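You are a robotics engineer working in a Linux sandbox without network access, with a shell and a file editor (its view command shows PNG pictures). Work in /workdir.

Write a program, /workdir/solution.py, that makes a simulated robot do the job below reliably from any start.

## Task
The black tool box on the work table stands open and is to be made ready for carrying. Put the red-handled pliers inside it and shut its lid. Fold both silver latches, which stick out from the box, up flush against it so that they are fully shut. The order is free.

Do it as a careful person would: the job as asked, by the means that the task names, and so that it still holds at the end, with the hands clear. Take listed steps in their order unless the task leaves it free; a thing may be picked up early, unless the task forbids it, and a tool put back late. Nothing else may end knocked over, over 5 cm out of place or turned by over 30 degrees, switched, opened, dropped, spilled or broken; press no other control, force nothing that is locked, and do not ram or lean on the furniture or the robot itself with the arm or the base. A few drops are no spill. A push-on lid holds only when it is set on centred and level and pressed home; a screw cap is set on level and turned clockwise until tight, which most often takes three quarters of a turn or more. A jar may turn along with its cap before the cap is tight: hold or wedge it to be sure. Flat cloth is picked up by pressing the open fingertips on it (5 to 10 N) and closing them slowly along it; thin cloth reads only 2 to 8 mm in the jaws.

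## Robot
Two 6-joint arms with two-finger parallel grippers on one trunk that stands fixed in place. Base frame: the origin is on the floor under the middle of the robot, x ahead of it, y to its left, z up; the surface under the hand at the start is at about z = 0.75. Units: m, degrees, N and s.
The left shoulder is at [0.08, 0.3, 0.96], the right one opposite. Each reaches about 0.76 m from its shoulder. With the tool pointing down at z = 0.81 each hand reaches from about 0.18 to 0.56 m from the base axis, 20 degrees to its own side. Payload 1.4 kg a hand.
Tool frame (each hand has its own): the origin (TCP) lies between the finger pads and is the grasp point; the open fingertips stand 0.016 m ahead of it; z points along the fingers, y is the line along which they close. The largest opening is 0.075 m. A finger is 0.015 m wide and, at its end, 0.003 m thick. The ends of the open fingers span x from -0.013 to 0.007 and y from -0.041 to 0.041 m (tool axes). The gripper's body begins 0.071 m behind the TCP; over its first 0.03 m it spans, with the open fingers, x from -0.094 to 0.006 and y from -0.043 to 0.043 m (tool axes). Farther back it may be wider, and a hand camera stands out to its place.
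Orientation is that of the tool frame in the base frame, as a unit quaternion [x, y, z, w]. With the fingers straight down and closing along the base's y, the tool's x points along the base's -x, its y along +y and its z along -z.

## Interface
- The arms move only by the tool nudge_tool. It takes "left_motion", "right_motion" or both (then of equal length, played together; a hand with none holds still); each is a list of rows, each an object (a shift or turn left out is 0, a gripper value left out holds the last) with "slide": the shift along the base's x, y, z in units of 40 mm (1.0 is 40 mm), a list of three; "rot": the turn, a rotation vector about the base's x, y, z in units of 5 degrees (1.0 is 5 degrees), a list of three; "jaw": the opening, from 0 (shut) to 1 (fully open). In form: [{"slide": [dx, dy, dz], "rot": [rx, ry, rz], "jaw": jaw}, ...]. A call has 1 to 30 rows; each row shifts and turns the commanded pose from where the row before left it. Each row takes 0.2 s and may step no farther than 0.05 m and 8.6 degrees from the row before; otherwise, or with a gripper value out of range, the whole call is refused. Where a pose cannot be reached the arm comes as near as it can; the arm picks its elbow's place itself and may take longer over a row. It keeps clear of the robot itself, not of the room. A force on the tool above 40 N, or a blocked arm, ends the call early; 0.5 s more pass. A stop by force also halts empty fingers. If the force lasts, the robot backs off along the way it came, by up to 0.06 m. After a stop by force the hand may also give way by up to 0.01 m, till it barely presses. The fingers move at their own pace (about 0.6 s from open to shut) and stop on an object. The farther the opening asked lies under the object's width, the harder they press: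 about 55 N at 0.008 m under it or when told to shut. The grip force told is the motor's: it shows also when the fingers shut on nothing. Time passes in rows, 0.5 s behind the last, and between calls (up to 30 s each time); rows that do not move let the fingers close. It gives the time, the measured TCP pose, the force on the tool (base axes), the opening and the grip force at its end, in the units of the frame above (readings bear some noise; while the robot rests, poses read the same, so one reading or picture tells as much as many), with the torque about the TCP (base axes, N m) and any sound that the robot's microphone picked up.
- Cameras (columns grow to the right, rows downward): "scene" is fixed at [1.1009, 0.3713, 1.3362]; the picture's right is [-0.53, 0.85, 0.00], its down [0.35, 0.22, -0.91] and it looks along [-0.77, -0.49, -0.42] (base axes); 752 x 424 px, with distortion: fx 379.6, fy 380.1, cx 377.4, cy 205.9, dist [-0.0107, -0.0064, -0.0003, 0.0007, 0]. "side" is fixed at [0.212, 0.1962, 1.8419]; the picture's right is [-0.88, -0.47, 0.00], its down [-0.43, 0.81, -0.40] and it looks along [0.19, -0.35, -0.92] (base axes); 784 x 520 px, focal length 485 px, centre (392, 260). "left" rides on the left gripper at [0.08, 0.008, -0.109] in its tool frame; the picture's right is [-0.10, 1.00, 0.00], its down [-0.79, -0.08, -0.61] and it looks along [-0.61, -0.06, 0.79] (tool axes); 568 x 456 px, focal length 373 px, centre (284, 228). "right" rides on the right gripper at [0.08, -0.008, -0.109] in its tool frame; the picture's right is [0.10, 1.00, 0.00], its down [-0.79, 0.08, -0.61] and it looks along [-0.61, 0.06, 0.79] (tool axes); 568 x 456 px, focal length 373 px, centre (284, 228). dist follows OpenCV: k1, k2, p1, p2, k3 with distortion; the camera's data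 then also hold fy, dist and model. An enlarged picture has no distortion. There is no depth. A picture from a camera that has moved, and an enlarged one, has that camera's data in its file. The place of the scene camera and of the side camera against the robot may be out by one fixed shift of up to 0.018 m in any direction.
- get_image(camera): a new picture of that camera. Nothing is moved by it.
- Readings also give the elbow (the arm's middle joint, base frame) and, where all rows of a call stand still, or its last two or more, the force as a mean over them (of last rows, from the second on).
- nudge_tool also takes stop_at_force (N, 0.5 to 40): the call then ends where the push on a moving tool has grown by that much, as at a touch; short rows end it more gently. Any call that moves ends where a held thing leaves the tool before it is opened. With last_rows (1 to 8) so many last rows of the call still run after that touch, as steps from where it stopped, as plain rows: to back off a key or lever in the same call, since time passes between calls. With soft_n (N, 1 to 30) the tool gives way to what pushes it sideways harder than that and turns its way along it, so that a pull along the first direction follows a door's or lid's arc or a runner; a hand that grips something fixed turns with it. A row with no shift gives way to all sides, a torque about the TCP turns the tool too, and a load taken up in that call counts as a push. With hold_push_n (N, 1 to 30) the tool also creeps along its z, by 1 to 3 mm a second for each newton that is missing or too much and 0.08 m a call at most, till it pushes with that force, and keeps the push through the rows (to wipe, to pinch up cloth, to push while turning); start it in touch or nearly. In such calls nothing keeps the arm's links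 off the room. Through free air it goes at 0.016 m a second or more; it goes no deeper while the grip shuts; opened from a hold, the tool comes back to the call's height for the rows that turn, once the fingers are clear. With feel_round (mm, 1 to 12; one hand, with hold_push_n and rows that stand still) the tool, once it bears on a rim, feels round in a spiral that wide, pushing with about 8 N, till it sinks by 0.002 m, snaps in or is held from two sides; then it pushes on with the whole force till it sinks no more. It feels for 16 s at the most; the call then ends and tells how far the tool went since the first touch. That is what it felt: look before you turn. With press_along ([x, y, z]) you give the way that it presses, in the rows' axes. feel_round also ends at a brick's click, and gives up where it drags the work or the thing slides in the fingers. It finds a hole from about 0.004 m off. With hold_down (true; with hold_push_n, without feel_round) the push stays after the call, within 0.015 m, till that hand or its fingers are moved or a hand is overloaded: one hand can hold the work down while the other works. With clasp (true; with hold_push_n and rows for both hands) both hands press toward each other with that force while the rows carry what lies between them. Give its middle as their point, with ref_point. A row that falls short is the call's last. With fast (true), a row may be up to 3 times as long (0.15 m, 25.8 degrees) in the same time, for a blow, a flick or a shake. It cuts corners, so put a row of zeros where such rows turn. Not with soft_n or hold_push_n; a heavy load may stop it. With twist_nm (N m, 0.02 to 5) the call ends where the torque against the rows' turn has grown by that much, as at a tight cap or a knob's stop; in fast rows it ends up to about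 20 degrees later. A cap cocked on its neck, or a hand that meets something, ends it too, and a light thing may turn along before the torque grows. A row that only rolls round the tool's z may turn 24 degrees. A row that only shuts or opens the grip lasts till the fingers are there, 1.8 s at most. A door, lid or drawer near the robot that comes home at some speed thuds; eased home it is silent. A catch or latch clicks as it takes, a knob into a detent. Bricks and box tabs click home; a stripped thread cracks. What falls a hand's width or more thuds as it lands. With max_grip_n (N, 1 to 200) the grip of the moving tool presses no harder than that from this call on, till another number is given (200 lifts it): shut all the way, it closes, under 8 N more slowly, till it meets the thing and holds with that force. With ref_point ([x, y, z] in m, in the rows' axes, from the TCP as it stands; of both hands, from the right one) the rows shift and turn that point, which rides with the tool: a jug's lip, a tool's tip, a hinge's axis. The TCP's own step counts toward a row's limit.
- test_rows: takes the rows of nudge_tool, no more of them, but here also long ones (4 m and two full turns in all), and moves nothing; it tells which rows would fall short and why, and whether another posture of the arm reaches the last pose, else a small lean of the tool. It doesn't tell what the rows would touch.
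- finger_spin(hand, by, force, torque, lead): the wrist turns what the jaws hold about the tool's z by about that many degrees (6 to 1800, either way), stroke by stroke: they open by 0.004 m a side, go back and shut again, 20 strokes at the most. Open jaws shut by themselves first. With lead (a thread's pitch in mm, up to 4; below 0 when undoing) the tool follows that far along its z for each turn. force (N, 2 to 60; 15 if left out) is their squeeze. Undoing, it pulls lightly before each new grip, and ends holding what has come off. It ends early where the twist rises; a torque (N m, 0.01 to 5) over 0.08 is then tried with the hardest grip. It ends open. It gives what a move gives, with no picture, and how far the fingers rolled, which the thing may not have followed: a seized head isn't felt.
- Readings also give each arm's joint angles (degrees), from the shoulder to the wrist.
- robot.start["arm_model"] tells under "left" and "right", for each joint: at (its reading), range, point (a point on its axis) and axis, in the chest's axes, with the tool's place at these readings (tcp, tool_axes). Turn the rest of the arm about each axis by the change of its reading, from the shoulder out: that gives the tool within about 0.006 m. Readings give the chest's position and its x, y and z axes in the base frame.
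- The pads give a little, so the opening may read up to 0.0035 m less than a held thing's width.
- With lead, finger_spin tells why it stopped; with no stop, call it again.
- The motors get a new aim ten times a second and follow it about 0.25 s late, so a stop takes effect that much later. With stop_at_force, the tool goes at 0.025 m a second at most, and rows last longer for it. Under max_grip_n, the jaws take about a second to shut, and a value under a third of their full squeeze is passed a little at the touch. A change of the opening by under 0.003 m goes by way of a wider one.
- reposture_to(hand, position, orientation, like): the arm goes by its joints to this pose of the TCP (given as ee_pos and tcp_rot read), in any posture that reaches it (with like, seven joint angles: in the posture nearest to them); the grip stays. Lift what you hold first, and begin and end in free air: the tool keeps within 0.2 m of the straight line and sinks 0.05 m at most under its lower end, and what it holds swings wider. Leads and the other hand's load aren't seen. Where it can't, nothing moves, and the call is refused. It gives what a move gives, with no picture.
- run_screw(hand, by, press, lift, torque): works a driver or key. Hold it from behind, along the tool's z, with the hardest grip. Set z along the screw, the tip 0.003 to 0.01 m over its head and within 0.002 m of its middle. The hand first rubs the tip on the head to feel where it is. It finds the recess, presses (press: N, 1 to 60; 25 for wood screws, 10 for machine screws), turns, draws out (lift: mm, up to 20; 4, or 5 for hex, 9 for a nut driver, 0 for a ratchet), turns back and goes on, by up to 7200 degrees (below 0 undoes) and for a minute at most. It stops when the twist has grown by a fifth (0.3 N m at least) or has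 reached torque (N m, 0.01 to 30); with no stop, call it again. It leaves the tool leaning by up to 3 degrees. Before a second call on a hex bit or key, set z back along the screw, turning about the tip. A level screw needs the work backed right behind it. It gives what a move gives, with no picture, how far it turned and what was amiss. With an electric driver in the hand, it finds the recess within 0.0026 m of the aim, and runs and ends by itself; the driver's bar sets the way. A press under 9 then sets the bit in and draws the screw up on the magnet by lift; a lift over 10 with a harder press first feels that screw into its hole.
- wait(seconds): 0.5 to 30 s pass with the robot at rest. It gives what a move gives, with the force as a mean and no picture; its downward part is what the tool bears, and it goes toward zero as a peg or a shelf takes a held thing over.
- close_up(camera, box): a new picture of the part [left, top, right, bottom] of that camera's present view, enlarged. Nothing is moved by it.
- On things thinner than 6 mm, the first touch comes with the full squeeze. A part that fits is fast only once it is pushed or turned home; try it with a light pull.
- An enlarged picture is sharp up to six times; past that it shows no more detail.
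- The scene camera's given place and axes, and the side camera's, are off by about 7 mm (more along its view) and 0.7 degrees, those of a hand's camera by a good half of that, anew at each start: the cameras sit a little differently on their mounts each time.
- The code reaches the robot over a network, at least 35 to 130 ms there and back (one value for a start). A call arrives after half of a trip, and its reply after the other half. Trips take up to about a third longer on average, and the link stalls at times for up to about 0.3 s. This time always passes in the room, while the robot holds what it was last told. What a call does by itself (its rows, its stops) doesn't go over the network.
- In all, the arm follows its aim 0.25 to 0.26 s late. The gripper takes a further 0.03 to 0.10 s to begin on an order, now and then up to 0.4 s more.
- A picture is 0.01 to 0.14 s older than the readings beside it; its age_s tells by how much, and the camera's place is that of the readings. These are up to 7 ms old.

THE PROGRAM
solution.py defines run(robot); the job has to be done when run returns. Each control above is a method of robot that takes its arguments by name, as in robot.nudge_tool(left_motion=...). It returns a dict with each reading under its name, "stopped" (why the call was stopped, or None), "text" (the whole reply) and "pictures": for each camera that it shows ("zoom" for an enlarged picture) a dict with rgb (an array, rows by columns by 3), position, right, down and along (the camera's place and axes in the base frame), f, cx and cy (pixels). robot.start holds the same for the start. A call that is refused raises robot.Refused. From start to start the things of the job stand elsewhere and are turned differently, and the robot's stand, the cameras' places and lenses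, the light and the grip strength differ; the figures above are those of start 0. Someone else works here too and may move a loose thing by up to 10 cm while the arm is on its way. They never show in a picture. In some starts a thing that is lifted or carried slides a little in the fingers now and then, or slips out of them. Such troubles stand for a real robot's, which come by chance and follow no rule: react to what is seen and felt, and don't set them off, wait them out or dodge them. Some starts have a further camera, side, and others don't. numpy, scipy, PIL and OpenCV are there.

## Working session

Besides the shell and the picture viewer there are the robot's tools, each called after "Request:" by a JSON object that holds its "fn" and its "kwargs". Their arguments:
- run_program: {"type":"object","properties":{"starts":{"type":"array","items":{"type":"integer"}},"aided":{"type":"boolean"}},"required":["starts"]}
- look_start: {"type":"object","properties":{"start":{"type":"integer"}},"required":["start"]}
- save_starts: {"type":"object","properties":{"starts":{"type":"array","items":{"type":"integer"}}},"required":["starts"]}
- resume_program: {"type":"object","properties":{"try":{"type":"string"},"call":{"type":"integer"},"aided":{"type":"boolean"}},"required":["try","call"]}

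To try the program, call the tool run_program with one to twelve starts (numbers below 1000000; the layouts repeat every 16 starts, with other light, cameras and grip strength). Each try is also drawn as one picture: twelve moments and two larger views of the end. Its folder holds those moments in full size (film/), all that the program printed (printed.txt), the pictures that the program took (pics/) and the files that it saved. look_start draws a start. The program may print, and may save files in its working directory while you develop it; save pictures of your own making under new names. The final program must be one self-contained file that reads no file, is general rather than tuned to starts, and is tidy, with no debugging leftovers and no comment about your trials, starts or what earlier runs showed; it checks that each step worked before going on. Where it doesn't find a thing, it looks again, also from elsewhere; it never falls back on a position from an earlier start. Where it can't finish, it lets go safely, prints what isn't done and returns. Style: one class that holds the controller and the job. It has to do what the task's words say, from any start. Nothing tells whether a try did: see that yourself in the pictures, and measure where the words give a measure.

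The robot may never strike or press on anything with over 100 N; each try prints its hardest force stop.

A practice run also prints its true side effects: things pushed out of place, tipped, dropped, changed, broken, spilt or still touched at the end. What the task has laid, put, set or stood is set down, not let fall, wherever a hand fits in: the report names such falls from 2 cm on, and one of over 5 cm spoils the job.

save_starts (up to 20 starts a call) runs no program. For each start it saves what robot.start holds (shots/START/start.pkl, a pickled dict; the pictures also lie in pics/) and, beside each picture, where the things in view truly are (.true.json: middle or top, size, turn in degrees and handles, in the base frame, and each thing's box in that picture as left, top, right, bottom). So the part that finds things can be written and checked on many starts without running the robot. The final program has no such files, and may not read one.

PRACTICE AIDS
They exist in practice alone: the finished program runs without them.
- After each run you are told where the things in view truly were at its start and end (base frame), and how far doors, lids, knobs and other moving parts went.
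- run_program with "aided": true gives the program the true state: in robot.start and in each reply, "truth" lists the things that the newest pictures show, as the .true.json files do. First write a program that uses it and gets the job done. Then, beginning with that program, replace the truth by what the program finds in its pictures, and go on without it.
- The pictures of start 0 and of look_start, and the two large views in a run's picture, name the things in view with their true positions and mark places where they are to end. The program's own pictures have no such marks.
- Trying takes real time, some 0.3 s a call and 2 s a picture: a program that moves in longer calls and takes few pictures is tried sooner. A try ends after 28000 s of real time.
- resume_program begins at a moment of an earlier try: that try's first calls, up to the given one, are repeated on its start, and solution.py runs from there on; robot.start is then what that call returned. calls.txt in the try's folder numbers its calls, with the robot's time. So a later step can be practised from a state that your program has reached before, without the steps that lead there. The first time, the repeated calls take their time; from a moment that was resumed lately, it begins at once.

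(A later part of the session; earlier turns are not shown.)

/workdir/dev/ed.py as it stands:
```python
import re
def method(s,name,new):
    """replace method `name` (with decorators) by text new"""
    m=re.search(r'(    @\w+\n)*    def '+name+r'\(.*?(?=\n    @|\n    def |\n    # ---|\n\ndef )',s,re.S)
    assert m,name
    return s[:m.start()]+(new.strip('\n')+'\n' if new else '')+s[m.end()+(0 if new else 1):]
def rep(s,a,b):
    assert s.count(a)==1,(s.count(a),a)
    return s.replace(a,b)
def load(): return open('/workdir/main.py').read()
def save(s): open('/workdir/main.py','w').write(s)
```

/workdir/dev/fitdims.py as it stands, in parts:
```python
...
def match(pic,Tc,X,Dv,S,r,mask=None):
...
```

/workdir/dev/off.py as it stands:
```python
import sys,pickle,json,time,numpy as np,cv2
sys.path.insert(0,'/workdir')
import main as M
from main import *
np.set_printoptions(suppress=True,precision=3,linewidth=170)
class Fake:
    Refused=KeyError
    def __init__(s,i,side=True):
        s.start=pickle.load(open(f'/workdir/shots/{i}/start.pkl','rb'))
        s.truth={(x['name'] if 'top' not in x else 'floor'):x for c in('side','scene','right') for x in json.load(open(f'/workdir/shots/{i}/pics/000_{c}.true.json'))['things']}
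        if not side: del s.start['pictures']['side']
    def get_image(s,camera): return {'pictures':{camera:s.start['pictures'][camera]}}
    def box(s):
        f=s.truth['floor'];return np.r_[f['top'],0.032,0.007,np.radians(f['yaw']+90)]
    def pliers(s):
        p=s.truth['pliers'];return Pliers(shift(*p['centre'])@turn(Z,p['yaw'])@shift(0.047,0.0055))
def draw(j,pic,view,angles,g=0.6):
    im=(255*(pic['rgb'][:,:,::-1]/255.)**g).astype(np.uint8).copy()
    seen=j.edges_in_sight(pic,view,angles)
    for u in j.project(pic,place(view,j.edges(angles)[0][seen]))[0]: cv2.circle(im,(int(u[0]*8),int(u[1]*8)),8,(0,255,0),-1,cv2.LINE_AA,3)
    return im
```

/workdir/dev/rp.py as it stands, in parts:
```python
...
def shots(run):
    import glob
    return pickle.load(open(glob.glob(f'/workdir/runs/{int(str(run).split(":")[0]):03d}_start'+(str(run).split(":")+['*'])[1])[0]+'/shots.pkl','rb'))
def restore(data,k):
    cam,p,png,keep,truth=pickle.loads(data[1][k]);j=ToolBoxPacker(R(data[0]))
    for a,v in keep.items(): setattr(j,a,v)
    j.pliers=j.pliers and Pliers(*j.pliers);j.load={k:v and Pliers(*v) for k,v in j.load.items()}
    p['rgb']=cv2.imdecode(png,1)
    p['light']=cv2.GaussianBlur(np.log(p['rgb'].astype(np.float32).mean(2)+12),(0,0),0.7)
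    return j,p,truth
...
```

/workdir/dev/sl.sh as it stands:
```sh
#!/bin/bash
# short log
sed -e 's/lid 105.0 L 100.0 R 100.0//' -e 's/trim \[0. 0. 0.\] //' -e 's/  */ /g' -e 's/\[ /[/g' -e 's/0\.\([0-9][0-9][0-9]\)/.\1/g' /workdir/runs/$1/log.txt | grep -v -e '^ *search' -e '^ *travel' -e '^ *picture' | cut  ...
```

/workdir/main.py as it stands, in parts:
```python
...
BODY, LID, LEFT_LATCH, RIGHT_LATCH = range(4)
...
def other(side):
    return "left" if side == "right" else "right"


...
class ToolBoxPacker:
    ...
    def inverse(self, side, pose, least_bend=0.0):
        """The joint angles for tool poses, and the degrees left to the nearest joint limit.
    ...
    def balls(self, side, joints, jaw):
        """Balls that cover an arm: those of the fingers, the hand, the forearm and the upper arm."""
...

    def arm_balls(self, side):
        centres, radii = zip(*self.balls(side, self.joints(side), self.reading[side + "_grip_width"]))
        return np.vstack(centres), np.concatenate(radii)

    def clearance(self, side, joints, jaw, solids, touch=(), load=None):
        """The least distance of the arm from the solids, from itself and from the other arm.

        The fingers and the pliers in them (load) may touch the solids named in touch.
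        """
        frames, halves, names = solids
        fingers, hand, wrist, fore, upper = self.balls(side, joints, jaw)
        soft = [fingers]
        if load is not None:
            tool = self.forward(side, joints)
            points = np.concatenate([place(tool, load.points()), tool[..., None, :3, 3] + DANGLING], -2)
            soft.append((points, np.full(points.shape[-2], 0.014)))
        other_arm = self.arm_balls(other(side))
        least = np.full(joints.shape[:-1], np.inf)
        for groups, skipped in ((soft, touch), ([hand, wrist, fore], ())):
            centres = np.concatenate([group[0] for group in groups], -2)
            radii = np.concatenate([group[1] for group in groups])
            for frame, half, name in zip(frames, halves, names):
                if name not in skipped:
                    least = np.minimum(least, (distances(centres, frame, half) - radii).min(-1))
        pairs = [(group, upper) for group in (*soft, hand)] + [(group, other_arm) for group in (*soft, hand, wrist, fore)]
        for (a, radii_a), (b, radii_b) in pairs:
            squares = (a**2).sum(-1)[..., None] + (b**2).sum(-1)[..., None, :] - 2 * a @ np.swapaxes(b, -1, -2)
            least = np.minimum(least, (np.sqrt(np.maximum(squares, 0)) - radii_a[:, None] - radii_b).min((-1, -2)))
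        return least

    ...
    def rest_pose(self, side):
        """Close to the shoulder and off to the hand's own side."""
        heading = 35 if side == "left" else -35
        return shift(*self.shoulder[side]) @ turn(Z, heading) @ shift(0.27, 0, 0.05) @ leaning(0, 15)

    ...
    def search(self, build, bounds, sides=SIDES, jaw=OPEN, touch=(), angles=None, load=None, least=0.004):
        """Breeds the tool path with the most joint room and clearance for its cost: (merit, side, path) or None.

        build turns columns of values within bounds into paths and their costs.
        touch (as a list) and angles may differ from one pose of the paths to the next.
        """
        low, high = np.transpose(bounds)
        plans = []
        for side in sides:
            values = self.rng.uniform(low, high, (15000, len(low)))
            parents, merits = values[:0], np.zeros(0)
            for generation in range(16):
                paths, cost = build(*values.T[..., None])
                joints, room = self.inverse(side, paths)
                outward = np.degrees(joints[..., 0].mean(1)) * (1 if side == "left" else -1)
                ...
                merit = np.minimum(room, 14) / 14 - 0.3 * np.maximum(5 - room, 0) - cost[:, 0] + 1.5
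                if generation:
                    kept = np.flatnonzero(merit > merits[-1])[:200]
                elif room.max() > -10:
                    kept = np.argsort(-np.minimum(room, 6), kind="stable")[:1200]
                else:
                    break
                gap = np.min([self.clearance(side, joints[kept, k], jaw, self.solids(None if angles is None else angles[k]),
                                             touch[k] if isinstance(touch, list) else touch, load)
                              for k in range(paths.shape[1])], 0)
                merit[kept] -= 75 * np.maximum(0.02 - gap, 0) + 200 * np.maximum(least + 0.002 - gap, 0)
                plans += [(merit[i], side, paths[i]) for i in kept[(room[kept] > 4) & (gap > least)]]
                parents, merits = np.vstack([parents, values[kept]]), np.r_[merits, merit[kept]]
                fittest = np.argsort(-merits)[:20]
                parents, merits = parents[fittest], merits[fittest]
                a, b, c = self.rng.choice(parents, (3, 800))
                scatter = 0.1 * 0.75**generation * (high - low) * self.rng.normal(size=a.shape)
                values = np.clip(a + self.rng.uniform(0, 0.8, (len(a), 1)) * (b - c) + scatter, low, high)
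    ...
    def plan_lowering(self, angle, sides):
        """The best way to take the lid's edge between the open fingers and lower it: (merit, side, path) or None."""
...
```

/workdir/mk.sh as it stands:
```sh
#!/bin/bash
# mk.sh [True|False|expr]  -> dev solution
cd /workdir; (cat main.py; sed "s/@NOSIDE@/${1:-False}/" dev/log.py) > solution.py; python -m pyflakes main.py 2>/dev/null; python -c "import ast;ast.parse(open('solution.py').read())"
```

```bash
cd /workdir/dev && export OMP_NUM_THREADS=1 OPENBLAS_NUM_THREADS=1 && cat > e23.py <<'EOF'
from ed import *
s=load()
s=method(s,'arm_balls','''
    def arm_balls(self, side, parked=False):
        """The centres and radii of all balls of an arm, where it is or where it is parked."""
        joints = self.inverse(side, self.rest_pose(side))[0] if parked else self.joints(side)
        centres, radii = zip(*self.balls(side, joints, self.reading[side + "_grip_width"]))
        return np.vstack(centres), np.concatenate(radii)
''')
s=rep(s,'''    def clearance(self, side, joints, jaw, solids, touch=(), load=None):
        """The least distance of the arm from the solids, from itself and from the other arm.
''','''    def clearance(self, side, joints, jaw, solids, touch=(), load=None, parked=False):
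        """The least distance of the arm from the solids, from itself and from the other arm (as it is, or parked).
''')
s=rep(s,"other_arm = self.arm_balls(other(side))","other_arm = self.arm_balls(other(side), parked)")
s=rep(s,'''touch[k] if isinstance(touch, list) else touch, load)
''','''touch[k] if isinstance(touch, list) else touch, load,
                                             parked=k > 1 or other(side) in self.free_hands)
''')
s=rep(s,'''        touch (as a list) and angles may differ from one pose of the paths to the next.
''','''        touch (as a list) and angles may differ from one pose of the paths to the next.
        The other arm is taken to be parked; one that holds the lid, from the third pose on.
''')
save(s)
EOF
python e23.py; cat > t29.py <<'EOF'
from rp import *
for run,k in (('26:234',10),('26:235',10),('26:231',19),('26:231',21),('26:230',None),('26:236',None)):
    d=shots(run)
    if k is None: k=[i for i in range(len(d[1])) if 50<pickle.loads(d[1][i])[3]['angles'][1]<70][0]
    j,p,t=restore(d,k)
    if 50<j.angles[LID]<70: j.drawn={'left':None}
    print(run,k,j.angles[LID],[ (pl:=j.plan_lowering(j.angles[LID],j.free_hands)) and (round(float(pl[0]),2),pl[1]) for _ in range(4)],flush=True)
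EOF
python t29.py; cd ..; dev/sl.sh 026_start233 200 | grep -v '^ *angle' | awk '{n=match($0,/box \[[^]]*\] pl/); b=substr($0,RSTART,RLENGTH); if(!n || b!=p) print; if(n) p=b}' | cut -c1-230 | grep -v observe | head -90
```

```text
26:234 10 105.0 [(1.95, 'right'), (1.95, 'right'), (1.95, 'right'), (1.95, 'right')]
26:235 10 105.0 [(2.06, 'right'), (2.06, 'right'), (2.06, 'right'), (2.06, 'right')]
26:231 19 105.0 [(2.07, 'right'), (2.07, 'right'), (2.07, 'right'), (2.07, 'right')]
26:231 21 60.0 [None, None, None, None]
26:230 13 60.0 [(2.12, 'right'), (2.12, 'right'), (2.12, 'right'), (2.12, 'right')]
26:236 12 60.0 [(2.14, 'right'), (2.14, 'right'), (2.14, 'right'), (2.14, 'right')]
l t1.4 n4 tip [0.34 .303 .195] err [-0. 0. -4.] [0. 0.7 0. ] F [2.1, 0.4, -1.1] T [-0.02, -0.01, 0.03] w .075 | box [.621, .069, 0.82] pl [.394, -.191, .758] -128.0 tilt 1
find_box []
stow_pliers []
 find_pliers []
 spot scene score 0.69 shown 1.00 at [.414 -0.23 .765] -128.7 spread 1 raised .000
 inspect_pliers ['right']
 spot right score 0.89 shown 1.00 at [.399 -0.19 .765] -126.5 spread 0 raised .000
 pick_up []
 sight_box ['right']
 inspect_pliers ['right']
 spot right score 0.92 shown 1.00 at [.407 -.196 .761] -128.0 spread 0 raised .000
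 seize ['right']
 sink ['right']
 spot right score 0.91 shown 0.89 at [.417 -.192 .761] -128.8 spread 0 raised .000
 settle ['right']
 sink ['right']
 spot right score 0.30 shown 0.68 at [.407 -.251 .797] -149.7 spread 37 raised .036
 spot right score 0.90 shown 0.89 at [.418 -.195 .761] -129.3 spread 0 raised .000
 note_obstacle ['right']
 !! something lies too close beside the pliers
 !! something lies too close beside the pliers
 !! something lies too close beside the pliers
 !! something lies too close beside the pliers
draw_back []
 back_off ['left']
 back_off ['right']
find_box []
stow_pliers []
 find_pliers []
 inspect_pliers ['right']
 spot right score 0.95 shown 1.00 at [0.42 -.203 .761] -128.5 spread 0 raised .000
 pick_up []
 sight_box ['right']
 inspect_pliers ['right']
 spot right score 0.91 shown 1.00 at [.411 -.198 0.76 ] -128.6 spread 0 raised .000
 seize ['right']
 sink ['right']
 spot right score 0.86 shown 0.97 at [.414 -.195 0.76 ] -128.2 spread 0 raised .000
 settle ['right']
 sink ['right']
 touch_down ['right']
 spot right score 0.76 shown 0.83 at [.412 -.199 0.76 ] -128.0 spread 0 raised -.000
 spot right score 0.76 shown 0.82 at [.411 -.199 0.76 ] -128.0 spread 0 raised .000
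 tug ['right']
 back_off ['right']
stow_pliers []
 find_pliers []
 inspect_pliers ['right']
 spot right score 0.91 shown 1.00 at [.383 -.174 0.76 ] -135.0 spread 0 raised .000
 pick_up []
 sight_box ['right']
 inspect_pliers ['right']
 spot right score 0.93 shown 1.00 at [.376 -.172 0.76 ] -135.8 spread 0 raised .000
 seize ['right']
 sink ['right']
 spot right score 0.92 shown 0.88 at [.379 -.167 0.76 ] -135.8 spread 0 raised .000
 settle ['right']
 sink ['right']
 touch_down ['right']
 spot right score 0.80 shown 1.00 at [.383 -.163 .756] -136.0 spread 0 raised -.003
 spot right score 0.83 shown 1.00 at [.378 -.167 0.76 ] -135.9 spread 0 raised .000
 settle ['right']
 sink ['right']
 touch_down ['right']
 spot right score 0.82 shown 0.99 at [.384 -.163 .757] -136.1 spread 1 raised -.003
 spot right score 0.84 shown 0.98 at [.379 -.168 0.76 ] -136.0 spread 0 raised .000
 lift_out ['right']
 set_down ['right']
 find_box []
 settle ['right']
 r t222.4 n22 tip [.033 0.01 .086] err [-6. 4. 41.] [0.6 -0.4 0.5] F [12.8, 7.8, -1.6] T [0.03, -0.02, 0.06] w 0.0 stopped in row 19 (right hand): the held thing left the tool; the commanded pose is n
 !! right hand: stopped in row 19 (right hand): the held thing left the tool; the commanded pose is now the measured one
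 !! right hand: stopped in row 19 (right hand): the held thing left the tool; the commanded pose is now the measured one
draw_back []
 back_off ['left']
 back_off ['right']
 restate_aim ['right']
find_box []
stow_pliers []
 find_pliers []
 inspect_pliers ['left']
 spot left score 0.74 shown 1.00 at [.671 .031 .769] -127.6 spread 0 raised .000
shut_lid []
 aim_at_box ['right']
 sight_box ['right']
 settle ['right']
 lower_lid ['right']
 r t271.5 n18 tip [-.001 -.155 .253] err [-1. 1. -4.] [-0.2 1.4 0.3] F [1.6, 1.5, 2.6] T [-0.02, 0.08, -0.08] w .0747 | lid 40.1 L 100.0 R 100.0 box [0.62, .069, 0.82] pl [.651, .032, .768] -129.0 til
 r t276.8 n23 tip [-.071 -.167 .168] err [-4. 2. 7.] [1. 0.3 1. ] F [-0.9, -1.9, 2.2] T [-0.15, 0.4, -0.07] w .0744 | lid 4.0 L 100.0 R 100.0 box [0.62, 0.07, .819] pl [.651, .032, .768] -129.0 tilt 1
 r t281.4 n20 tip [-.039 -.234 .157] err [1. 1. -2.] [-0.1 0.3 -0.3] F [2.5, 2.4, -5.1] T [0.03, -0.04, -0.1] w .0747 ['heard: thud'] | lid -0.0 L 100.0 R 100.0 box [.614, .062, .819] pl [.647, .025, 
```

```bash
cd /workdir && ./mk.sh False
```

```text
(no output)
```

Request:
{"fn": "run_program", "kwargs": {"starts": [226,237,238,239,240,241,242,243], "aided": true}}

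```text
start 226: the program ran to its end; ended at 446 s after 207 calls; force stops 0; side effects: none; picture: runs/027_start226/film.png
truly, at the start (base frame, m): pliers middle [0.334, -0.149, 0.758], turned -129.0 degrees; tool box top [0.622, 0.07, 0.76], turned -135.0 degrees; tool box lid middle [0.742, -0.059, 0.975], turned to 105.0 degrees (shut 0.0, open 105.0); left catch middle [0.607, 0.236, 0.841], turned to 100.0 degrees (shut 0.0, open 100.0); right catch middle [0.452, 0.081, 0.835], turned to 100.0 degrees (shut 0.0, open 100.0); screw middle [0.537, -0.221, 0.821], turned -135.0 degrees; chair seat middle [0.538, -0.492, 0.79], turned -135.0 degrees; tool box middle [0.621, 0.069, 0.82], turned -135.0 degrees; washer middle [0.731, -0.283, 0.751], turned -135.0 degrees; screw middle [0.74, -0.206, 0.77], turned -131.0 degrees; screw middle [0.757, -0.247, 0.766], turned -138.0 degrees; screw middle [0.749, -0.2, 0.771], turned -158.0 degrees; screw middle [0.758, -0.225, 0.769], turned 87.0 degrees; screw middle [0.772, -0.237, 0.766], turned 21.0 degrees; screw middle [0.765, -0.2, 0.766], turned 86.0 degrees; screw middle [0.779, -0.253, 0.766], turned 165.0 degrees
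truly, at the end (base frame, m): tool box lid middle [0.621, 0.058, 0.921], turned to -0.0 degrees (shut 0.0, open 105.0); left catch middle [0.592, 0.213, 0.871], turned to 0.1 degrees (shut 0.0, open 100.0); right catch middle [0.467, 0.032, 0.868], turned to 0.0 degrees (shut 0.0, open 100.0); chair seat middle [0.538, -0.492, 0.79], turned -135.0 degrees; flat screwdriver middle [0.336, -0.679, 0.764], turned -39.0 degrees; screw middle [0.537, -0.221, 0.821], turned -135.0 degrees; screw middle [0.622, -0.316, 0.821], turned -135.0 degrees; screw middle [0.71, -0.404, 0.821], turned -135.0 degrees
truly, parts that move: tool box lid turns from 0 (shut) to 105 (open) degrees: 105 at the start, -0 to 105 on the way, -0 at the end; left catch turns from 0 (shut) to 100 (open) degrees: 100 at the start, 0.1 to 100 on the way, 0.1 at the end; right catch turns from 0 (shut) to 100 (open) degrees: 100 at the start, -0 to 100 on the way, 0 at the end
Trying again: something lies too close beside the pliers.
Done: the pliers are in the box, and its lid and both latches are shut.
t 445.9 cpu 159

start 237: the program ran to its end; ended at 259 s after 108 calls; force stops 0; side effects: none; picture: runs/027_start237/film.png
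truly, at the start (base frame, m): pliers middle [0.242, -0.131, 0.758], turned -128.0 degrees; tool box top [0.587, 0.034, 0.76], turned -135.0 degrees; tool box lid middle [0.707, -0.095, 0.975], turned to 105.0 degrees (shut 0.0, open 105.0); left catch middle [0.572, 0.201, 0.841], turned to 100.0 degrees (shut 0.0, open 100.0); right catch middle [0.417, 0.045, 0.835], turned to 100.0 degrees (shut 0.0, open 100.0); screw middle [0.502, -0.256, 0.821], turned -135.0 degrees; screw middle [0.587, -0.351, 0.821], turned -135.0 degrees; chair seat middle [0.502, -0.527, 0.79], turned -135.0 degrees; screw middle [0.678, -0.227, 0.769], turned 156.0 degrees; screw middle [0.684, -0.224, 0.766], turned -90.0 degrees; screw middle [0.696, -0.232, 0.771], turned -19.0 degrees; screw middle [0.705, -0.241, 0.77], turned -131.0 degrees; tool box middle [0.585, 0.033, 0.82], turned -135.0 degrees; washer middle [0.703, -0.216, 0.763], turned -75.0 degrees; screw middle [0.708, -0.216, 0.767], turned 75.0 degrees; screw middle [0.714, -0.235, 0.771], turned -158.0 degrees
truly, at the end (base frame, m): tool box lid middle [0.579, 0.037, 0.921], turned to -0.0 degrees (shut 0.0, open 105.0); left catch middle [0.577, 0.195, 0.872], turned to 0.1 degrees (shut 0.0, open 100.0); right catch middle [0.422, 0.039, 0.869], turned to 0.0 degrees (shut 0.0, open 100.0); chair seat middle [0.502, -0.527, 0.79], turned -135.0 degrees; flat screwdriver middle [0.301, -0.714, 0.764], turned -39.0 degrees; screw middle [0.587, -0.351, 0.821], turned -135.0 degrees; tension knob middle [0.124, -0.815, 0.846], turned to 720.0 degrees (shut 0.0, open 2160.0); gas lift column middle [0.185, -0.869, 1.078], slid to 0.1 (shut 0.0, open 0.1)
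truly, parts that move: tool box lid turns from 0 (shut) to 105 (open) degrees: 105 at the start, -0 to 105 on the way, -0 at the end; left catch turns from 0 (shut) to 100 (open) degrees: 100 at the start, 0.1 to 100 on the way, 0.1 at the end; right catch turns from 0 (shut) to 100 (open) degrees: 100 at the start, 0 to 100 on the way, 0 at the end; tension knob turns from 0 (shut) to 2160 (open) degrees: 720 at the start, 720 to 720 on the way, 720 at the end; gas lift column slides from 0 (shut) to 100 (open) mm: 100 at the start, 100 to 100 on the way, 100 at the end
Done: the pliers are in the box, and its lid and both latches are shut.
t 259.3 cpu 87

start 238: the program ran to its end; ended at 229 s after 107 calls; force stops 0; side effects: none; picture: runs/027_start238/film.png
truly, at the start (base frame, m): pliers middle [0.27, -0.327, 0.758], turned 12.0 degrees; tool box top [0.587, -0.036, 0.76], turned -135.0 degrees; tool box lid middle [0.707, -0.165, 0.975], turned to 105.0 degrees (shut 0.0, open 105.0); left catch middle [0.572, 0.13, 0.841], turned to 100.0 degrees (shut 0.0, open 100.0); right catch middle [0.417, -0.025, 0.835], turned to 100.0 degrees (shut 0.0, open 100.0); screw middle [0.502, -0.327, 0.821], turned -135.0 degrees; screw middle [0.678, -0.298, 0.769], turned 156.0 degrees; screw middle [0.684, -0.295, 0.766], turned -90.0 degrees; screw middle [0.693, -0.305, 0.766], turned 174.0 degrees; screw middle [0.696, -0.303, 0.771], turned -19.0 degrees; chair seat middle [0.502, -0.598, 0.79], turned -135.0 degrees; screw middle [0.705, -0.312, 0.77], turned -131.0 degrees; washer middle [0.703, -0.286, 0.763], turned -75.0 degrees; screw middle [0.708, -0.287, 0.767], turned 75.0 degrees; tool box middle [0.585, -0.037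, 0.82], turned -135.0 degrees; screw middle [0.71, -0.266, 0.766], turned 48.0 degrees
truly, at the end (base frame, m): tool box lid middle [0.578, -0.035, 0.921], turned to -0.0 degrees (shut 0.0, open 105.0); left catch middle [0.574, 0.123, 0.872], turned to 0.1 degrees (shut 0.0, open 100.0); right catch middle [0.421, -0.035, 0.869], turned to 0.0 degrees (shut 0.0, open 100.0); screw middle [0.502, -0.327, 0.821], turned -135.0 degrees; chair seat middle [0.502, -0.598, 0.79], turned -135.0 degrees; screw middle [0.587, -0.422, 0.821], turned -135.0 degrees; flat screwdriver middle [0.301, -0.785, 0.764], turned -39.0 degrees; screw middle [0.674, -0.51, 0.821], turned -135.0 degrees
truly, parts that move: tool box lid turns from 0 (shut) to 105 (open) degrees: 105 at the start, -0 to 105 on the way, -0 at the end; left catch turns from 0 (shut) to 100 (open) degrees: 100 at the start, 0.1 to 100 on the way, 0.1 at the end; right catch turns from 0 (shut) to 100 (open) degrees: 100 at the start, 0 to 100 on the way, 0 at the end
Done: the pliers are in the box, and its lid and both latches are shut.
t 228.8 cpu 72

start 239: the program ran to its end; ended at 253 s after 111 calls; force stops 0; side effects: none; picture: runs/027_start239/film.png
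truly, at the start (base frame, m): pliers middle [0.293, -0.112, 0.758], turned -75.0 degrees; tool box top [0.622, -0.001, 0.76], turned -135.0 degrees; tool box lid middle [0.742, -0.13, 0.975], turned to 105.0 degrees (shut 0.0, open 105.0); left catch middle [0.607, 0.166, 0.841], turned to 100.0 degrees (shut 0.0, open 100.0); right catch middle [0.452, 0.01, 0.835], turned to 100.0 degrees (shut 0.0, open 100.0); screw middle [0.537, -0.292, 0.821], turned -135.0 degrees; chair seat middle [0.538, -0.563, 0.79], turned -135.0 degrees; screw middle [0.713, -0.263, 0.769], turned 156.0 degrees; screw middle [0.732, -0.267, 0.771], turned -19.0 degrees; washer middle [0.738, -0.251, 0.763], turned -75.0 degrees; screw middle [0.744, -0.252, 0.767], turned 75.0 degrees; screw middle [0.746, -0.231, 0.766], turned 48.0 degrees; screw middle [0.751, -0.242, 0.766], turned -104.0 degrees; tool box middle [0.621, -0.002, 0.82], turned -135.0 degrees; cross-head screwdriver middle [0.683, -0.188, 0.764], turned -140.0 degrees; screw tray middle [0.771, -0.278, 0.77], turned -135.0 degrees
truly, at the end (base frame, m): tool box lid middle [0.612, -0.002, 0.921], turned to -0.0 degrees (shut 0.0, open 105.0); left catch middle [0.605, 0.156, 0.872], turned to 0.1 degrees (shut 0.0, open 100.0); right catch middle [0.455, -0.005, 0.868], turned to 0.0 degrees (shut 0.0, open 100.0); chair seat middle [0.538, -0.563, 0.79], turned -135.0 degrees; flat screwdriver middle [0.336, -0.749, 0.764], turned -39.0 degrees; screw middle [0.622, -0.387, 0.821], turned -135.0 degrees; tension knob middle [0.159, -0.85, 0.846], turned to 720.0 degrees (shut 0.0, open 2160.0)
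truly, parts that move: tool box lid turns from 0 (shut) to 105 (open) degrees: 105 at the start, -0 to 105 on the way, -0 at the end; left catch turns from 0 (shut) to 100 (open) degrees: 100 at the start, 0.1 to 100 on the way, 0.1 at the end; right catch turns from 0 (shut) to 100 (open) degrees: 100 at the start, -0 to 100 on the way, 0 at the end; tension knob turns from 0 (shut) to 2160 (open) degrees: 720 at the start, 720 to 720 on the way, 720 at the end
Done: the pliers are in the box, and its lid and both latches are shut.
t 252.8 cpu 85

start 240: the program ran to its end; ended at 240 s after 98 calls; force stops 0; side effects: none; picture: runs/027_start240/film.png
truly, at the start (base frame, m): pliers middle [0.251, -0.132, 0.758], turned -123.0 degrees; tool box top [0.587, -0.036, 0.76], turned -135.0 degrees; tool box lid middle [0.707, -0.165, 0.975], turned to 105.0 degrees (shut 0.0, open 105.0); left catch middle [0.572, 0.13, 0.841], turned to 100.0 degrees (shut 0.0, open 100.0); right catch middle [0.417, -0.025, 0.835], turned to 100.0 degrees (shut 0.0, open 100.0); screw middle [0.502, -0.327, 0.821], turned -135.0 degrees; chair seat middle [0.502, -0.598, 0.79], turned -135.0 degrees; screw middle [0.71, -0.266, 0.766], turned 48.0 degrees; tool box middle [0.585, -0.037, 0.82], turned -135.0 degrees; cross-head screwdriver middle [0.648, -0.223, 0.764], turned -140.0 degrees; screw middle [0.674, -0.51, 0.821], turned -135.0 degrees; screw tray middle [0.736, -0.313, 0.77], turned -135.0 degrees; screw middle [0.739, -0.323, 0.767], turned 54.0 degrees; screw middle [0.736, -0.343, 0.766], turned 21.0 degrees; screw middle [0.744, -0.359, 0.766], turned 165.0 degrees; screw middle [0.753, -0.3, 0.766], turned -133.0 degrees
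truly, at the end (base frame, m): tool box lid middle [0.578, -0.036, 0.921], turned to -0.0 degrees (shut 0.0, open 105.0); left catch middle [0.574, 0.122, 0.872], turned to 0.1 degrees (shut 0.0, open 100.0); right catch middle [0.422, -0.036, 0.869], turned to 0.0 degrees (shut 0.0, open 100.0); screw middle [0.502, -0.327, 0.821], turned -135.0 degrees; chair seat middle [0.502, -0.598, 0.79], turned -135.0 degrees; screw middle [0.587, -0.422, 0.821], turned -135.0 degrees; flat screwdriver middle [0.301, -0.785, 0.764], turned -39.0 degrees
truly, parts that move: tool box lid turns from 0 (shut) to 105 (open) degrees: 105 at the start, -0 to 105 on the way, -0 at the end; left catch turns from 0 (shut) to 100 (open) degrees: 100 at the start, 0.1 to 100 on the way, 0.1 at the end; right catch turns from 0 (shut) to 100 (open) degrees: 100 at the start, 0 to 100 on the way, 0 at the end
Done: the pliers are in the box, and its lid and both latches are shut.
t 239.6 cpu 87

start 241: the program ran to its end; ended at 241 s after 103 calls; force stops 0; side effects: none; picture: runs/027_start241/film.png
truly, at the start (base frame, m): pliers middle [0.251, -0.137, 0.758], turned -113.0 degrees; tool box top [0.587, 0.034, 0.76], turned -135.0 degrees; tool box lid middle [0.707, -0.095, 0.975], turned to 105.0 degrees (shut 0.0, open 105.0); left catch middle [0.572, 0.201, 0.841], turned to 100.0 degrees (shut 0.0, open 100.0); right catch middle [0.417, 0.045, 0.835], turned to 100.0 degrees (shut 0.0, open 100.0); screw middle [0.502, -0.256, 0.821], turned -135.0 degrees; chair seat middle [0.502, -0.527, 0.79], turned -135.0 degrees; screw middle [0.678, -0.227, 0.769], turned 156.0 degrees; screw middle [0.674, -0.44, 0.821], turned -135.0 degrees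; screw middle [0.684, -0.224, 0.766], turned -90.0 degrees; washer middle [0.696, -0.319, 0.751], turned -135.0 degrees; screw middle [0.696, -0.232, 0.771], turned -19.0 degrees; screw middle [0.705, -0.241, 0.77], turned -131.0 degrees; tool box middle [0.585, 0.033, 0.82], turned -135.0 degrees; washer middle [0.703, -0.216, 0.763], turned -75.0 degrees; screw middle [0.708, -0.216, 0.767], turned 75.0 degrees
truly, at the end (base frame, m): tool box lid middle [0.58, 0.037, 0.921], turned to -0.0 degrees (shut 0.0, open 105.0); left catch middle [0.578, 0.196, 0.872], turned to 0.1 degrees (shut 0.0, open 100.0); right catch middle [0.423, 0.04, 0.869], turned to 0.0 degrees (shut 0.0, open 100.0); chair seat middle [0.502, -0.527, 0.79], turned -135.0 degrees; flat screwdriver middle [0.301, -0.714, 0.764], turned -39.0 degrees; screw middle [0.587, -0.351, 0.821], turned -135.0 degrees; tension knob middle [0.124, -0.815, 0.846], turned to 720.0 degrees (shut 0.0, open 2160.0); gas lift column middle [0.185, -0.869, 1.078], slid to 0.1 (shut 0.0, open 0.1); screw middle [0.674, -0.44, 0.821], turned -135.0 degrees
truly, parts that move: tool box lid turns from 0 (shut) to 105 (open) degrees: 105 at the start, -0 to 105 on the way, -0 at the end; left catch turns from 0 (shut) to 100 (open) degrees: 100 at the start, 0.1 to 100 on the way, 0.1 at the end; right catch turns from 0 (shut) to 100 (open) degrees: 100 at the start, -0 to 100 on the way, 0 at the end; gas lift column slides from 0 (shut) to 100 (open) mm: 100 at the start, 100 to 100 on the way, 100 at the end; tension knob turns from 0 (shut) to 2160 (open) degrees: 720 at the start, 720 to 720 on the way, 720 at the end
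Done: the pliers are in the box, and its lid and both latches are shut.
t 240.8 cpu 87

start 242: the program ran to its end; ended at 359 s after 173 calls; force stops 0; side effects: none; picture: runs/027_start242/film.png
truly, at the start (base frame, m): pliers middle [0.334, -0.149, 0.758], turned -129.0 degrees; tool box top [0.622, 0.07, 0.76], turned -135.0 degrees; tool box lid middle [0.742, -0.059, 0.975], turned to 105.0 degrees (shut 0.0, open 105.0); left catch middle [0.607, 0.236, 0.841], turned to 100.0 degrees (shut 0.0, open 100.0); right catch middle [0.452, 0.081, 0.835], turned to 100.0 degrees (shut 0.0, open 100.0); screw middle [0.537, -0.221, 0.821], turned -135.0 degrees; screw middle [0.622, -0.316, 0.821], turned -135.0 degrees; chair seat middle [0.538, -0.492, 0.79], turned -135.0 degrees; tool box middle [0.621, 0.069, 0.82], turned -135.0 degrees; screw middle [0.71, -0.404, 0.821], turned -135.0 degrees; screw middle [0.779, -0.253, 0.766], turned 165.0 degrees; screw tray middle [0.771, -0.207, 0.77], turned -135.0 degrees; washer middle [0.794, -0.245, 0.763], turned -95.0 degrees; screw middle [0.801, -0.264, 0.766], turned 123.0 degrees; screw middle [0.801, -0.253, 0.766], turned -41.0 degrees; screw middle [0.809, -0.233, 0.766], turned 89.0 degrees
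truly, at the end (base frame, m): tool box lid middle [0.611, 0.07, 0.92], turned to -0.0 degrees (shut 0.0, open 105.0); left catch middle [0.606, 0.228, 0.872], turned to 0.1 degrees (shut 0.0, open 100.0); right catch middle [0.454, 0.069, 0.868], turned to 0.0 degrees (shut 0.0, open 100.0); chair seat middle [0.538, -0.492, 0.79], turned -135.0 degrees; flat screwdriver middle [0.336, -0.679, 0.764], turned -39.0 degrees; screw middle [0.537, -0.221, 0.821], turned -135.0 degrees; screw middle [0.622, -0.316, 0.821], turned -135.0 degrees; rocking housing middle [0.201, -0.816, 0.809], turned to -0.0 degrees (shut 0.0, open 12.0); screw middle [0.71, -0.404, 0.821], turned -135.0 degrees
truly, parts that move: tool box lid turns from 0 (shut) to 105 (open) degrees: 105 at the start, -0 to 105 on the way, -0 at the end; left catch turns from 0 (shut) to 100 (open) degrees: 100 at the start, 0.1 to 100 on the way, 0.1 at the end; right catch turns from 0 (shut) to 100 (open) degrees: 100 at the start, 0 to 100 on the way, 0 at the end; rocking housing turns from 0 (shut) to 12 (open) degrees: -0 at the start, -0 to -0 on the way, -0 at the end; tension knob turns from 0 (shut) to 2160 (open) degrees: 720 at the start, 720 to 720 on the way, 720 at the end
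Trying again: right hand: stopped in row 12 (right hand): the held thing left the tool; the commanded pose is now the measured one.
Trying again: there is no way to set the pliers down in the box.
Trying again: the box is not where it was.
Done: the pliers are in the box, and its lid and both latches are shut.
t 358.8 cpu 129

start 243: the program ran to its end; ended at 233 s after 102 calls; force stops 0; side effects: none; picture: runs/027_start243/film.png
truly, at the start (base frame, m): pliers middle [0.309, -0.246, 0.758], turned -173.0 degrees; tool box top [0.587, -0.036, 0.76], turned -135.0 degrees; tool box lid middle [0.707, -0.165, 0.975], turned to 105.0 degrees (shut 0.0, open 105.0); left catch middle [0.572, 0.13, 0.841], turned to 100.0 degrees (shut 0.0, open 100.0); right catch middle [0.417, -0.025, 0.835], turned to 100.0 degrees (shut 0.0, open 100.0); screw middle [0.502, -0.327, 0.821], turned -135.0 degrees; chair seat middle [0.502, -0.598, 0.79], turned -135.0 degrees; tool box middle [0.585, -0.037, 0.82], turned -135.0 degrees; screw middle [0.71, -0.266, 0.766], turned 48.0 degrees; washer middle [0.696, -0.389, 0.751], turned -135.0 degrees; cross-head screwdriver middle [0.648, -0.223, 0.764], turned -140.0 degrees; screw middle [0.722, -0.353, 0.766], turned -138.0 degrees; screw tray middle [0.736, -0.313, 0.77], turned -135.0 degrees; screw middle [0.739, -0.323, 0.767], turned 54.0 degrees; screw middle [0.736, -0.343, 0.766], turned 21.0 degrees; screw middle [0.744, -0.359, 0.766], turned 165.0 degrees
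truly, at the end (base frame, m): tool box lid middle [0.577, -0.036, 0.921], turned to -0.0 degrees (shut 0.0, open 105.0); left catch middle [0.573, 0.122, 0.872], turned to 0.0 degrees (shut 0.0, open 100.0); right catch middle [0.42, -0.037, 0.869], turned to 0.0 degrees (shut 0.0, open 100.0); screw middle [0.502, -0.327, 0.821], turned -135.0 degrees; chair seat middle [0.502, -0.598, 0.79], turned -135.0 degrees; screw middle [0.587, -0.422, 0.821], turned -135.0 degrees; flat screwdriver middle [0.301, -0.785, 0.764], turned -39.0 degrees; screw middle [0.674, -0.51, 0.821], turned -135.0 degrees
truly, parts that move: tool box lid turns from 0 (shut) to 105 (open) degrees: 105 at the start, -0 to 105 on the way, -0 at the end; left catch turns from 0 (shut) to 100 (open) degrees: 100 at the start, -0 to 100 on the way, 0 at the end; right catch turns from 0 (shut) to 100 (open) degrees: 100 at the start, -0 to 100 on the way, 0 at the end
Done: the pliers are in the box, and its lid and both latches are shut.
t 232.9 cpu 70
```

```bash
cd /workdir && cat > dev/bx.sh <<'EOF'
#!/bin/bash
# rows in which the box's true place changed, with the structure lines
/workdir/dev/sl.sh $1 400 | grep -v -e '^ *angle' -e observe -e spot -e 'sink' -e 'settle' -e back_off | awk '{n=match($0,/box \[[^]]*\] pl/); b=substr($0,RSTART,RLENGTH); if(!n || b!=p) print; if(n) p=b}' | uniq | cut -c1-${2:-260}
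EOF
chmod +x dev/bx.sh; dev/bx.sh 027_start226 | tr '\n' '~' | sed -e 's/~ \([a-z_]*\) \[[^~]*\]/ \1/g' | tr '~' '\n' | cut -c1-400
```

```text
l t1.4 n4 tip [.341 .302 .196] err [-1. -0. -4.] [-0. 0.9 0.1] F [0.7, 0.2, -2.2] T [0.0, -0.03, -0.01] w .075 | box [.621, .069, 0.82] pl [.334, -.149, .758] -129.0 tilt 1
find_box []
stow_pliers [] find_pliers inspect_pliers pick_up sight_box inspect_pliers seize touch_down note_obstacle
 !! something lies too close beside the pliers
draw_back []
find_box []
stow_pliers [] find_pliers inspect_pliers pick_up sight_box inspect_pliers seize touch_down tug
stow_pliers [] find_pliers inspect_pliers pick_up sight_box inspect_pliers seize touch_down lift_out set_down find_box let_go touch_down
stow_pliers [] find_pliers inspect_pliers
shut_lid [] aim_at_box sight_box lower_lid
 r t270.2 n18 tip [-.025 -.153 .248] err [-0. -1. 2.] [0.3 0. 0.2] F [0.4, 0.2, 1.8] T [-0.04, 0.11, 0.06] w .0746 | box [.627, .056, .819] pl [.592, .032, .766] 50.0 tilt 2 find_box check_part sight_box
shut_lid [] aim_at_box sight_box lower_lid
 r t309.9 n19 tip [-.013 -.154 .254] err [-0. 1. -14.] [-0.8 2.4 0.7] F [4.4, 1.6, -2.2] T [0.03, -0.01, -0.06] w .0748 | lid 38.7 L 100.0 R 100.0 box [.627, .057, .819] pl [.592, .032, .766] 50.0 tilt 2
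 r t319.7 n20 tip [-.067 -.235 .152] err [-0. 1. -4.] [0.2 0.9 -0.4] F [1.5, 2.8, 0.6] T [0.0, 0.15, -0.12] w .0746 | lid -0.0 L 100.0 R 100.0 box [.627, .056, .819] pl [.592, .031, .766] 50.0 tilt 2 find_box check_part sight_box
shut_lid []
fold_latch [3] aim_at_box sight_box check_part sight_box
fold_latch [3] aim_at_box sight_box find_box
 r t393.3 n1 tip [-.125 -.113 .104] err [-10. 6. -9.] [-0.7 0.9 1.3] trim [2. -3. -8.] F [-4.9, 2.6, -0.9] T [-0.05, -0.05, -0.12] w 0.0 ['heard: click'] | lid -0.0 L 100.0 R -0.0 box [.627, .055, .819] pl [.592, .031, .766] 51.0 tilt 2 check_part sight_box
fold_latch [2] aim_at_box sight_box check_part sight_box
draw_back []
```

```bash
cd /workdir && grep -n "" runs/027_start242/log.txt | sed -e 's/  */ /g' -e 's/lid 105.0 L 100.0 R 100.0//' | grep -e observe -e '!!' -e picture -e spot -e '^[0-9]*:[a-z]' -e set_down -e 'left the' | uniq | cut -c1-220 | sed -n 1,110p
```

```text
1:l t1.4 n4 tip [0.34 0.3 0.195] err [-1. -0. -4.] [ 0. 0.9 -0.1] trim [0. 0. 0.] F [1.4, -0.5, -2.3] T [-0.01, -0.03, 0.02] w 0.075 |  box [0.621, 0.069, 0.82] pl [0.334, -0.149, 0.758] -129.0 tilt 1
2:travel ['left']
4:r t5.1 n4 tip [ 0.345 -0.298 0.2 ] err [ 3. 0. -1.] [ 0. -0.1 -0. ] trim [0. 0. 0.] F [3.5, 0.6, 0.7] T [-0.01, -0.03, -0.01] w 0.075 |  box [0.621, 0.069, 0.82] pl [0.334, -0.149, 0.758] -129.0 tilt 1
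5:travel ['right']
7:find_box []
8: picture #0 side
9: picture #1 scene
10: observe side True q 0.89 n [1871. 1975. 108. 89.] ang [ 0. 105. 98.1 98. ] box [0.621 0.072 0.768] [ 1.8 -0.4 -44.6] 
11: observe scene False q 0.85 n [1961. 2040. 80. 78.] ang [ 0. 105. 96.6 96.4] box [0.625 0.073 0.768] [ 1.8 -0.4 -44.7] 
12:stow_pliers []
14: picture #2 side
15: spot side score 0.84 shown 0.97 at [ 0.341 -0.155 0.767] -128.7 spread 0 raised 0.000
19: picture #3 right
20: observe right False None box [0.625 0.073 0.768] [ 1.8 -0.4 -44.7] [0. 0. 0. 0. 0. 0.]
21: spot right score 0.88 shown 1.00 at [ 0.368 -0.153 0.767] -131.4 spread 2 raised 0.000
38: picture #4 right
39: observe right False None box [0.625 0.073 0.768] [ 1.8 -0.4 -44.7] [0. 0. 0. 0. 0. 0.]
41: picture #5 side
42: picture #6 scene
43: observe side False q 0.87 n [1872. 1975. 108. 89.] ang [ 0. 105. 97.7 97.7] box [0.625 0.073 0.768] [ 1.8 -0.4 -44.6] 
44: observe scene False q 0.86 n [1958. 2040. 80. 78.] ang [ 0. 105. 96.5 96.6] box [0.625 0.073 0.768] [ 1.8 -0.4 -44.6] 
47: picture #7 right
48: observe right False q 0.68 n [1189. 796. 7. 0.] ang [ 0. 105. 89.8 100. ] box [0.607 0.054 0.761] [ 2.2 -0.5 -48.6] [0.1 1.1 2.1 5.5 0.8 1.1]
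52: picture #8 right
53: observe right False None box [0.607 0.054 0.761] [ 2.2 -0.5 -48.6] [0.1 1.1 2.1 5.5 0.8 1.1]
54: spot right score 0.92 shown 0.94 at [ 0.307 -0.17 0.759] -132.5 spread 0 raised 0.000
65: picture #9 right
66: spot right score 0.93 shown 0.92 at [ 0.308 -0.152 0.759] -133.3 spread 0 raised 0.000
81: picture #10 right
82: spot right score 0.86 shown 1.00 at [ 0.306 -0.152 0.759] -133.5 spread 0 raised 0.000
83: spot right score 0.86 shown 1.00 at [ 0.307 -0.151 0.759] -133.5 spread 1 raised 0.000
98: picture #11 right
99: spot right score 0.86 shown 0.98 at [ 0.306 -0.151 0.759] -133.6 spread 0 raised 0.000
100: spot right score 0.86 shown 0.98 at [ 0.306 -0.151 0.759] -133.5 spread 1 raised 0.000
104: r t100.1 n18 tip [-0.039 -0.357 0.098] err [ 5. 1. -110.] [-0.2 0.4 0.1] trim [0. 0. 0.] F [-0.3, -0.2, 0.6] T [0.01, 0.05, -0.02] w 0.0 stopped in row 12 (right hand): the held thing left the tool; the commanded po
105: !! right hand: stopped in row 12 (right hand): the held thing left the tool; the commanded pose is now the measured one
106: !! right hand: stopped in row 12 (right hand): the held thing left the tool; the commanded pose is now the measured one
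107: !! right hand: stopped in row 12 (right hand): the held thing left the tool; the commanded pose is now the measured one
108:draw_back []
116:find_box []
117: picture #12 side
118: picture #13 scene
120: observe side False q 0.76 n [ 588. 1687. 105. 87.] ang [ 0. 0. 96.3 86.9] box [0.626 0.075 0.76 ] [ 2.1 -0.4 -44.6] 
121: observe scene False q 0.86 n [ 438. 1576. 79. 78.] ang [ 0. 0. 97.6 99.5] box [0.627 0.077 0.76 ] [ 2.1 -0.4 -44.6] 
122:stow_pliers []
127: picture #14 right
128: observe right False None box [0.627 0.077 0.76 ] [ 2.1 -0.4 -44.6] [0.1 1.2 2.1 5.5 0.7 1.1]
129: spot right score 0.93 shown 1.00 at [ 0.296 -0.175 0.758] -130.4 spread 0 raised 0.000
138: picture #15 left
139: observe left False q 0.73 n [521. 384. 13. 154.] ang [ 0. 0. 98.6 100. ] box [0.624 0.073 0.761] [ 2. -0.4 -44.6] [ 0.3 0.4 0.8 0.6 -0.5 2.9]
143: picture #16 left
144: observe left False None box [0.624 0.073 0.761] [ 2. -0.4 -44.6] [ 0.3 0.4 0.8 0.6 -0.5 2.9]
145: spot left score 0.94 shown 1.00 at [ 0.337 -0.16 0.759] -128.1 spread 0 raised 0.000
156: picture #17 left
157: spot left score 0.95 shown 0.99 at [ 0.336 -0.158 0.759] -128.7 spread 0 raised 0.000
175: picture #18 left
176: spot left score 0.94 shown 0.94 at [ 0.336 -0.156 0.754] -128.8 spread 0 raised -0.004
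177: spot left score 0.94 shown 0.93 at [ 0.335 -0.157 0.759] -128.8 spread 0 raised 0.000
182: set_down ['left']
184: picture #19 side
185: picture #20 scene
186: observe side False q 0.77 n [ 587. 1692. 105. 87.] ang [ 0. 0. 97.9 96.2] box [0.622 0.071 0.76 ] [ 1.9 -0.4 -44.6] 
187: observe scene False q 0.92 n [ 435. 1571. 79. 77.] ang [ 0. 0. 97.8 98.5] box [0.623 0.072 0.76 ] [ 1.9 -0.4 -44.6] 
189: !! there is no way to set the pliers down in the box
190: !! there is no way to set the pliers down in the box
191:draw_back []
195:find_box []
196: picture #21 side
197: picture #22 scene
199: observe side False q 0.89 n [1871. 1974. 108. 89.] ang [ 0. 105. 98.1 98.5] box [0.626 0.072 0.76 ] [ 1.9 -0.4 -44.7] 
200: observe scene False q 0.84 n [1959. 2041. 80. 78.] ang [ 0. 105. 95.8 96.3] box [0.625 0.072 0.76 ] [ 1.9 -0.4 -44.7] 
201:stow_pliers []
202: set_down ['left']
204: picture #23 side
205: picture #24 scene
206: observe side False q 0.88 n [1871. 1974. 108. 89.] ang [ 0. 105. 98.2 98.7] box [0.625 0.072 0.76 ] [ 1.9 -0.4 -44.7] 
207: observe scene False q 0.84 n [1961. 2040. 80. 78.] ang [ 0. 105. 96.4 96.4] box [0.625 0.072 0.76 ] [ 1.9 -0.4 -44.7] 
212: picture #25 left
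213: observe left False q 0.73 n [727. 272. 0. 143.] ang [ 0. 105. 100. 98.9] box [0.617 0.072 0.758] [ 1.8 -0.2 -44.7] [1. 0.5 0.6 0.7 0.3 2.8]
237:stow_pliers []
242: picture #26 left
243: observe left False q 0.88 n [786. 56. 0. 179.] ang [ 0. 105. 100. 96.2] box [0.616 0.07 0.758] [ 1.8 -0.2 -44.6] [ 0.3 0.5 0.7 0.8 -0.4 2.6]
244: spot left score 0.88 shown 0.85 at [0.583 0.03 0.766] 39.3 spread 1 raised 0.000
245:shut_lid []
253: picture #27 right
254: observe right False q 0.78 n [697. 466. 0. 0.] ang [ 0. 105. 100. 100.] box [0.606 0.074 0.764] [ 1.9 0.3 -45.2] [-0.7 1.6 -0.9 7.2 -1. 0.6]
265: picture #28 side
266: picture #29 scene
268: observe side False q 0.77 n [ 634. 1697. 107. 88.] ang [ 0. 0. 97.4 100. ] box [0.601 0.075 0.764] [ 1.9 0.2 -44.3] 
269: observe scene False q 0.65 n [ 0. 1344. 80. 79.] ang [ 0. 0. 93.6 96.3] box [0.601 0.075 0.764] [ 1.9 0.1 -44. ] 
275: picture #30 right
276: observe right False q 0.83 n [746. 761. 106. 158.] ang [ 0. 0. 98.7 100. ] box [0.6 0.065 0.764] [ 1.9 0.2 -47.3] [-1.3 1.9 0.2 6.4 -1.8 0.8]
277: picture #31 side
278: picture #32 scene
280:shut_lid []
281:fold_latch [3]
289: picture #33 left
290: observe left False q 0.69 n [536. 757. 0. 139.] ang [ 0. 0. 100. 98.2] box [0.603 0.083 0.76 ] [ 1.8 -0.4 -42.3] [-0.3 -0.8 1.1 1.7 -1.2 2.6]
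291: !! the box is not where it was
292: !! the box is not where it was
293:draw_back []
298:find_box []
299: picture #34 side
300: picture #35 scene
302: observe side False q 0.75 n [ 635. 1698. 107. 88.] ang [ 0. 0.8 100. 100. ] box [0.603 0.071 0.76 ] [ 1.7 -0.4 -44. ] 
303: observe scene False q 0.76 n [ 448. 1581. 80. 80.] ang [ 0. 0. 100. 100.] box [0.604 0.07 0.76 ] [ 1.7 -0.4 -43.9] 
304:fold_latch [3]
310: picture #36 left
311: observe left False q 0.73 n [792. 884. 0. 139.] ang [ 0. 0. 100. 99.3] box [0.601 0.07 0.762] [ 1.6 -0.4 -43.8] [-1. -0.8 -0.1 2.9 -1. 2.7]
328: picture #37 left
```

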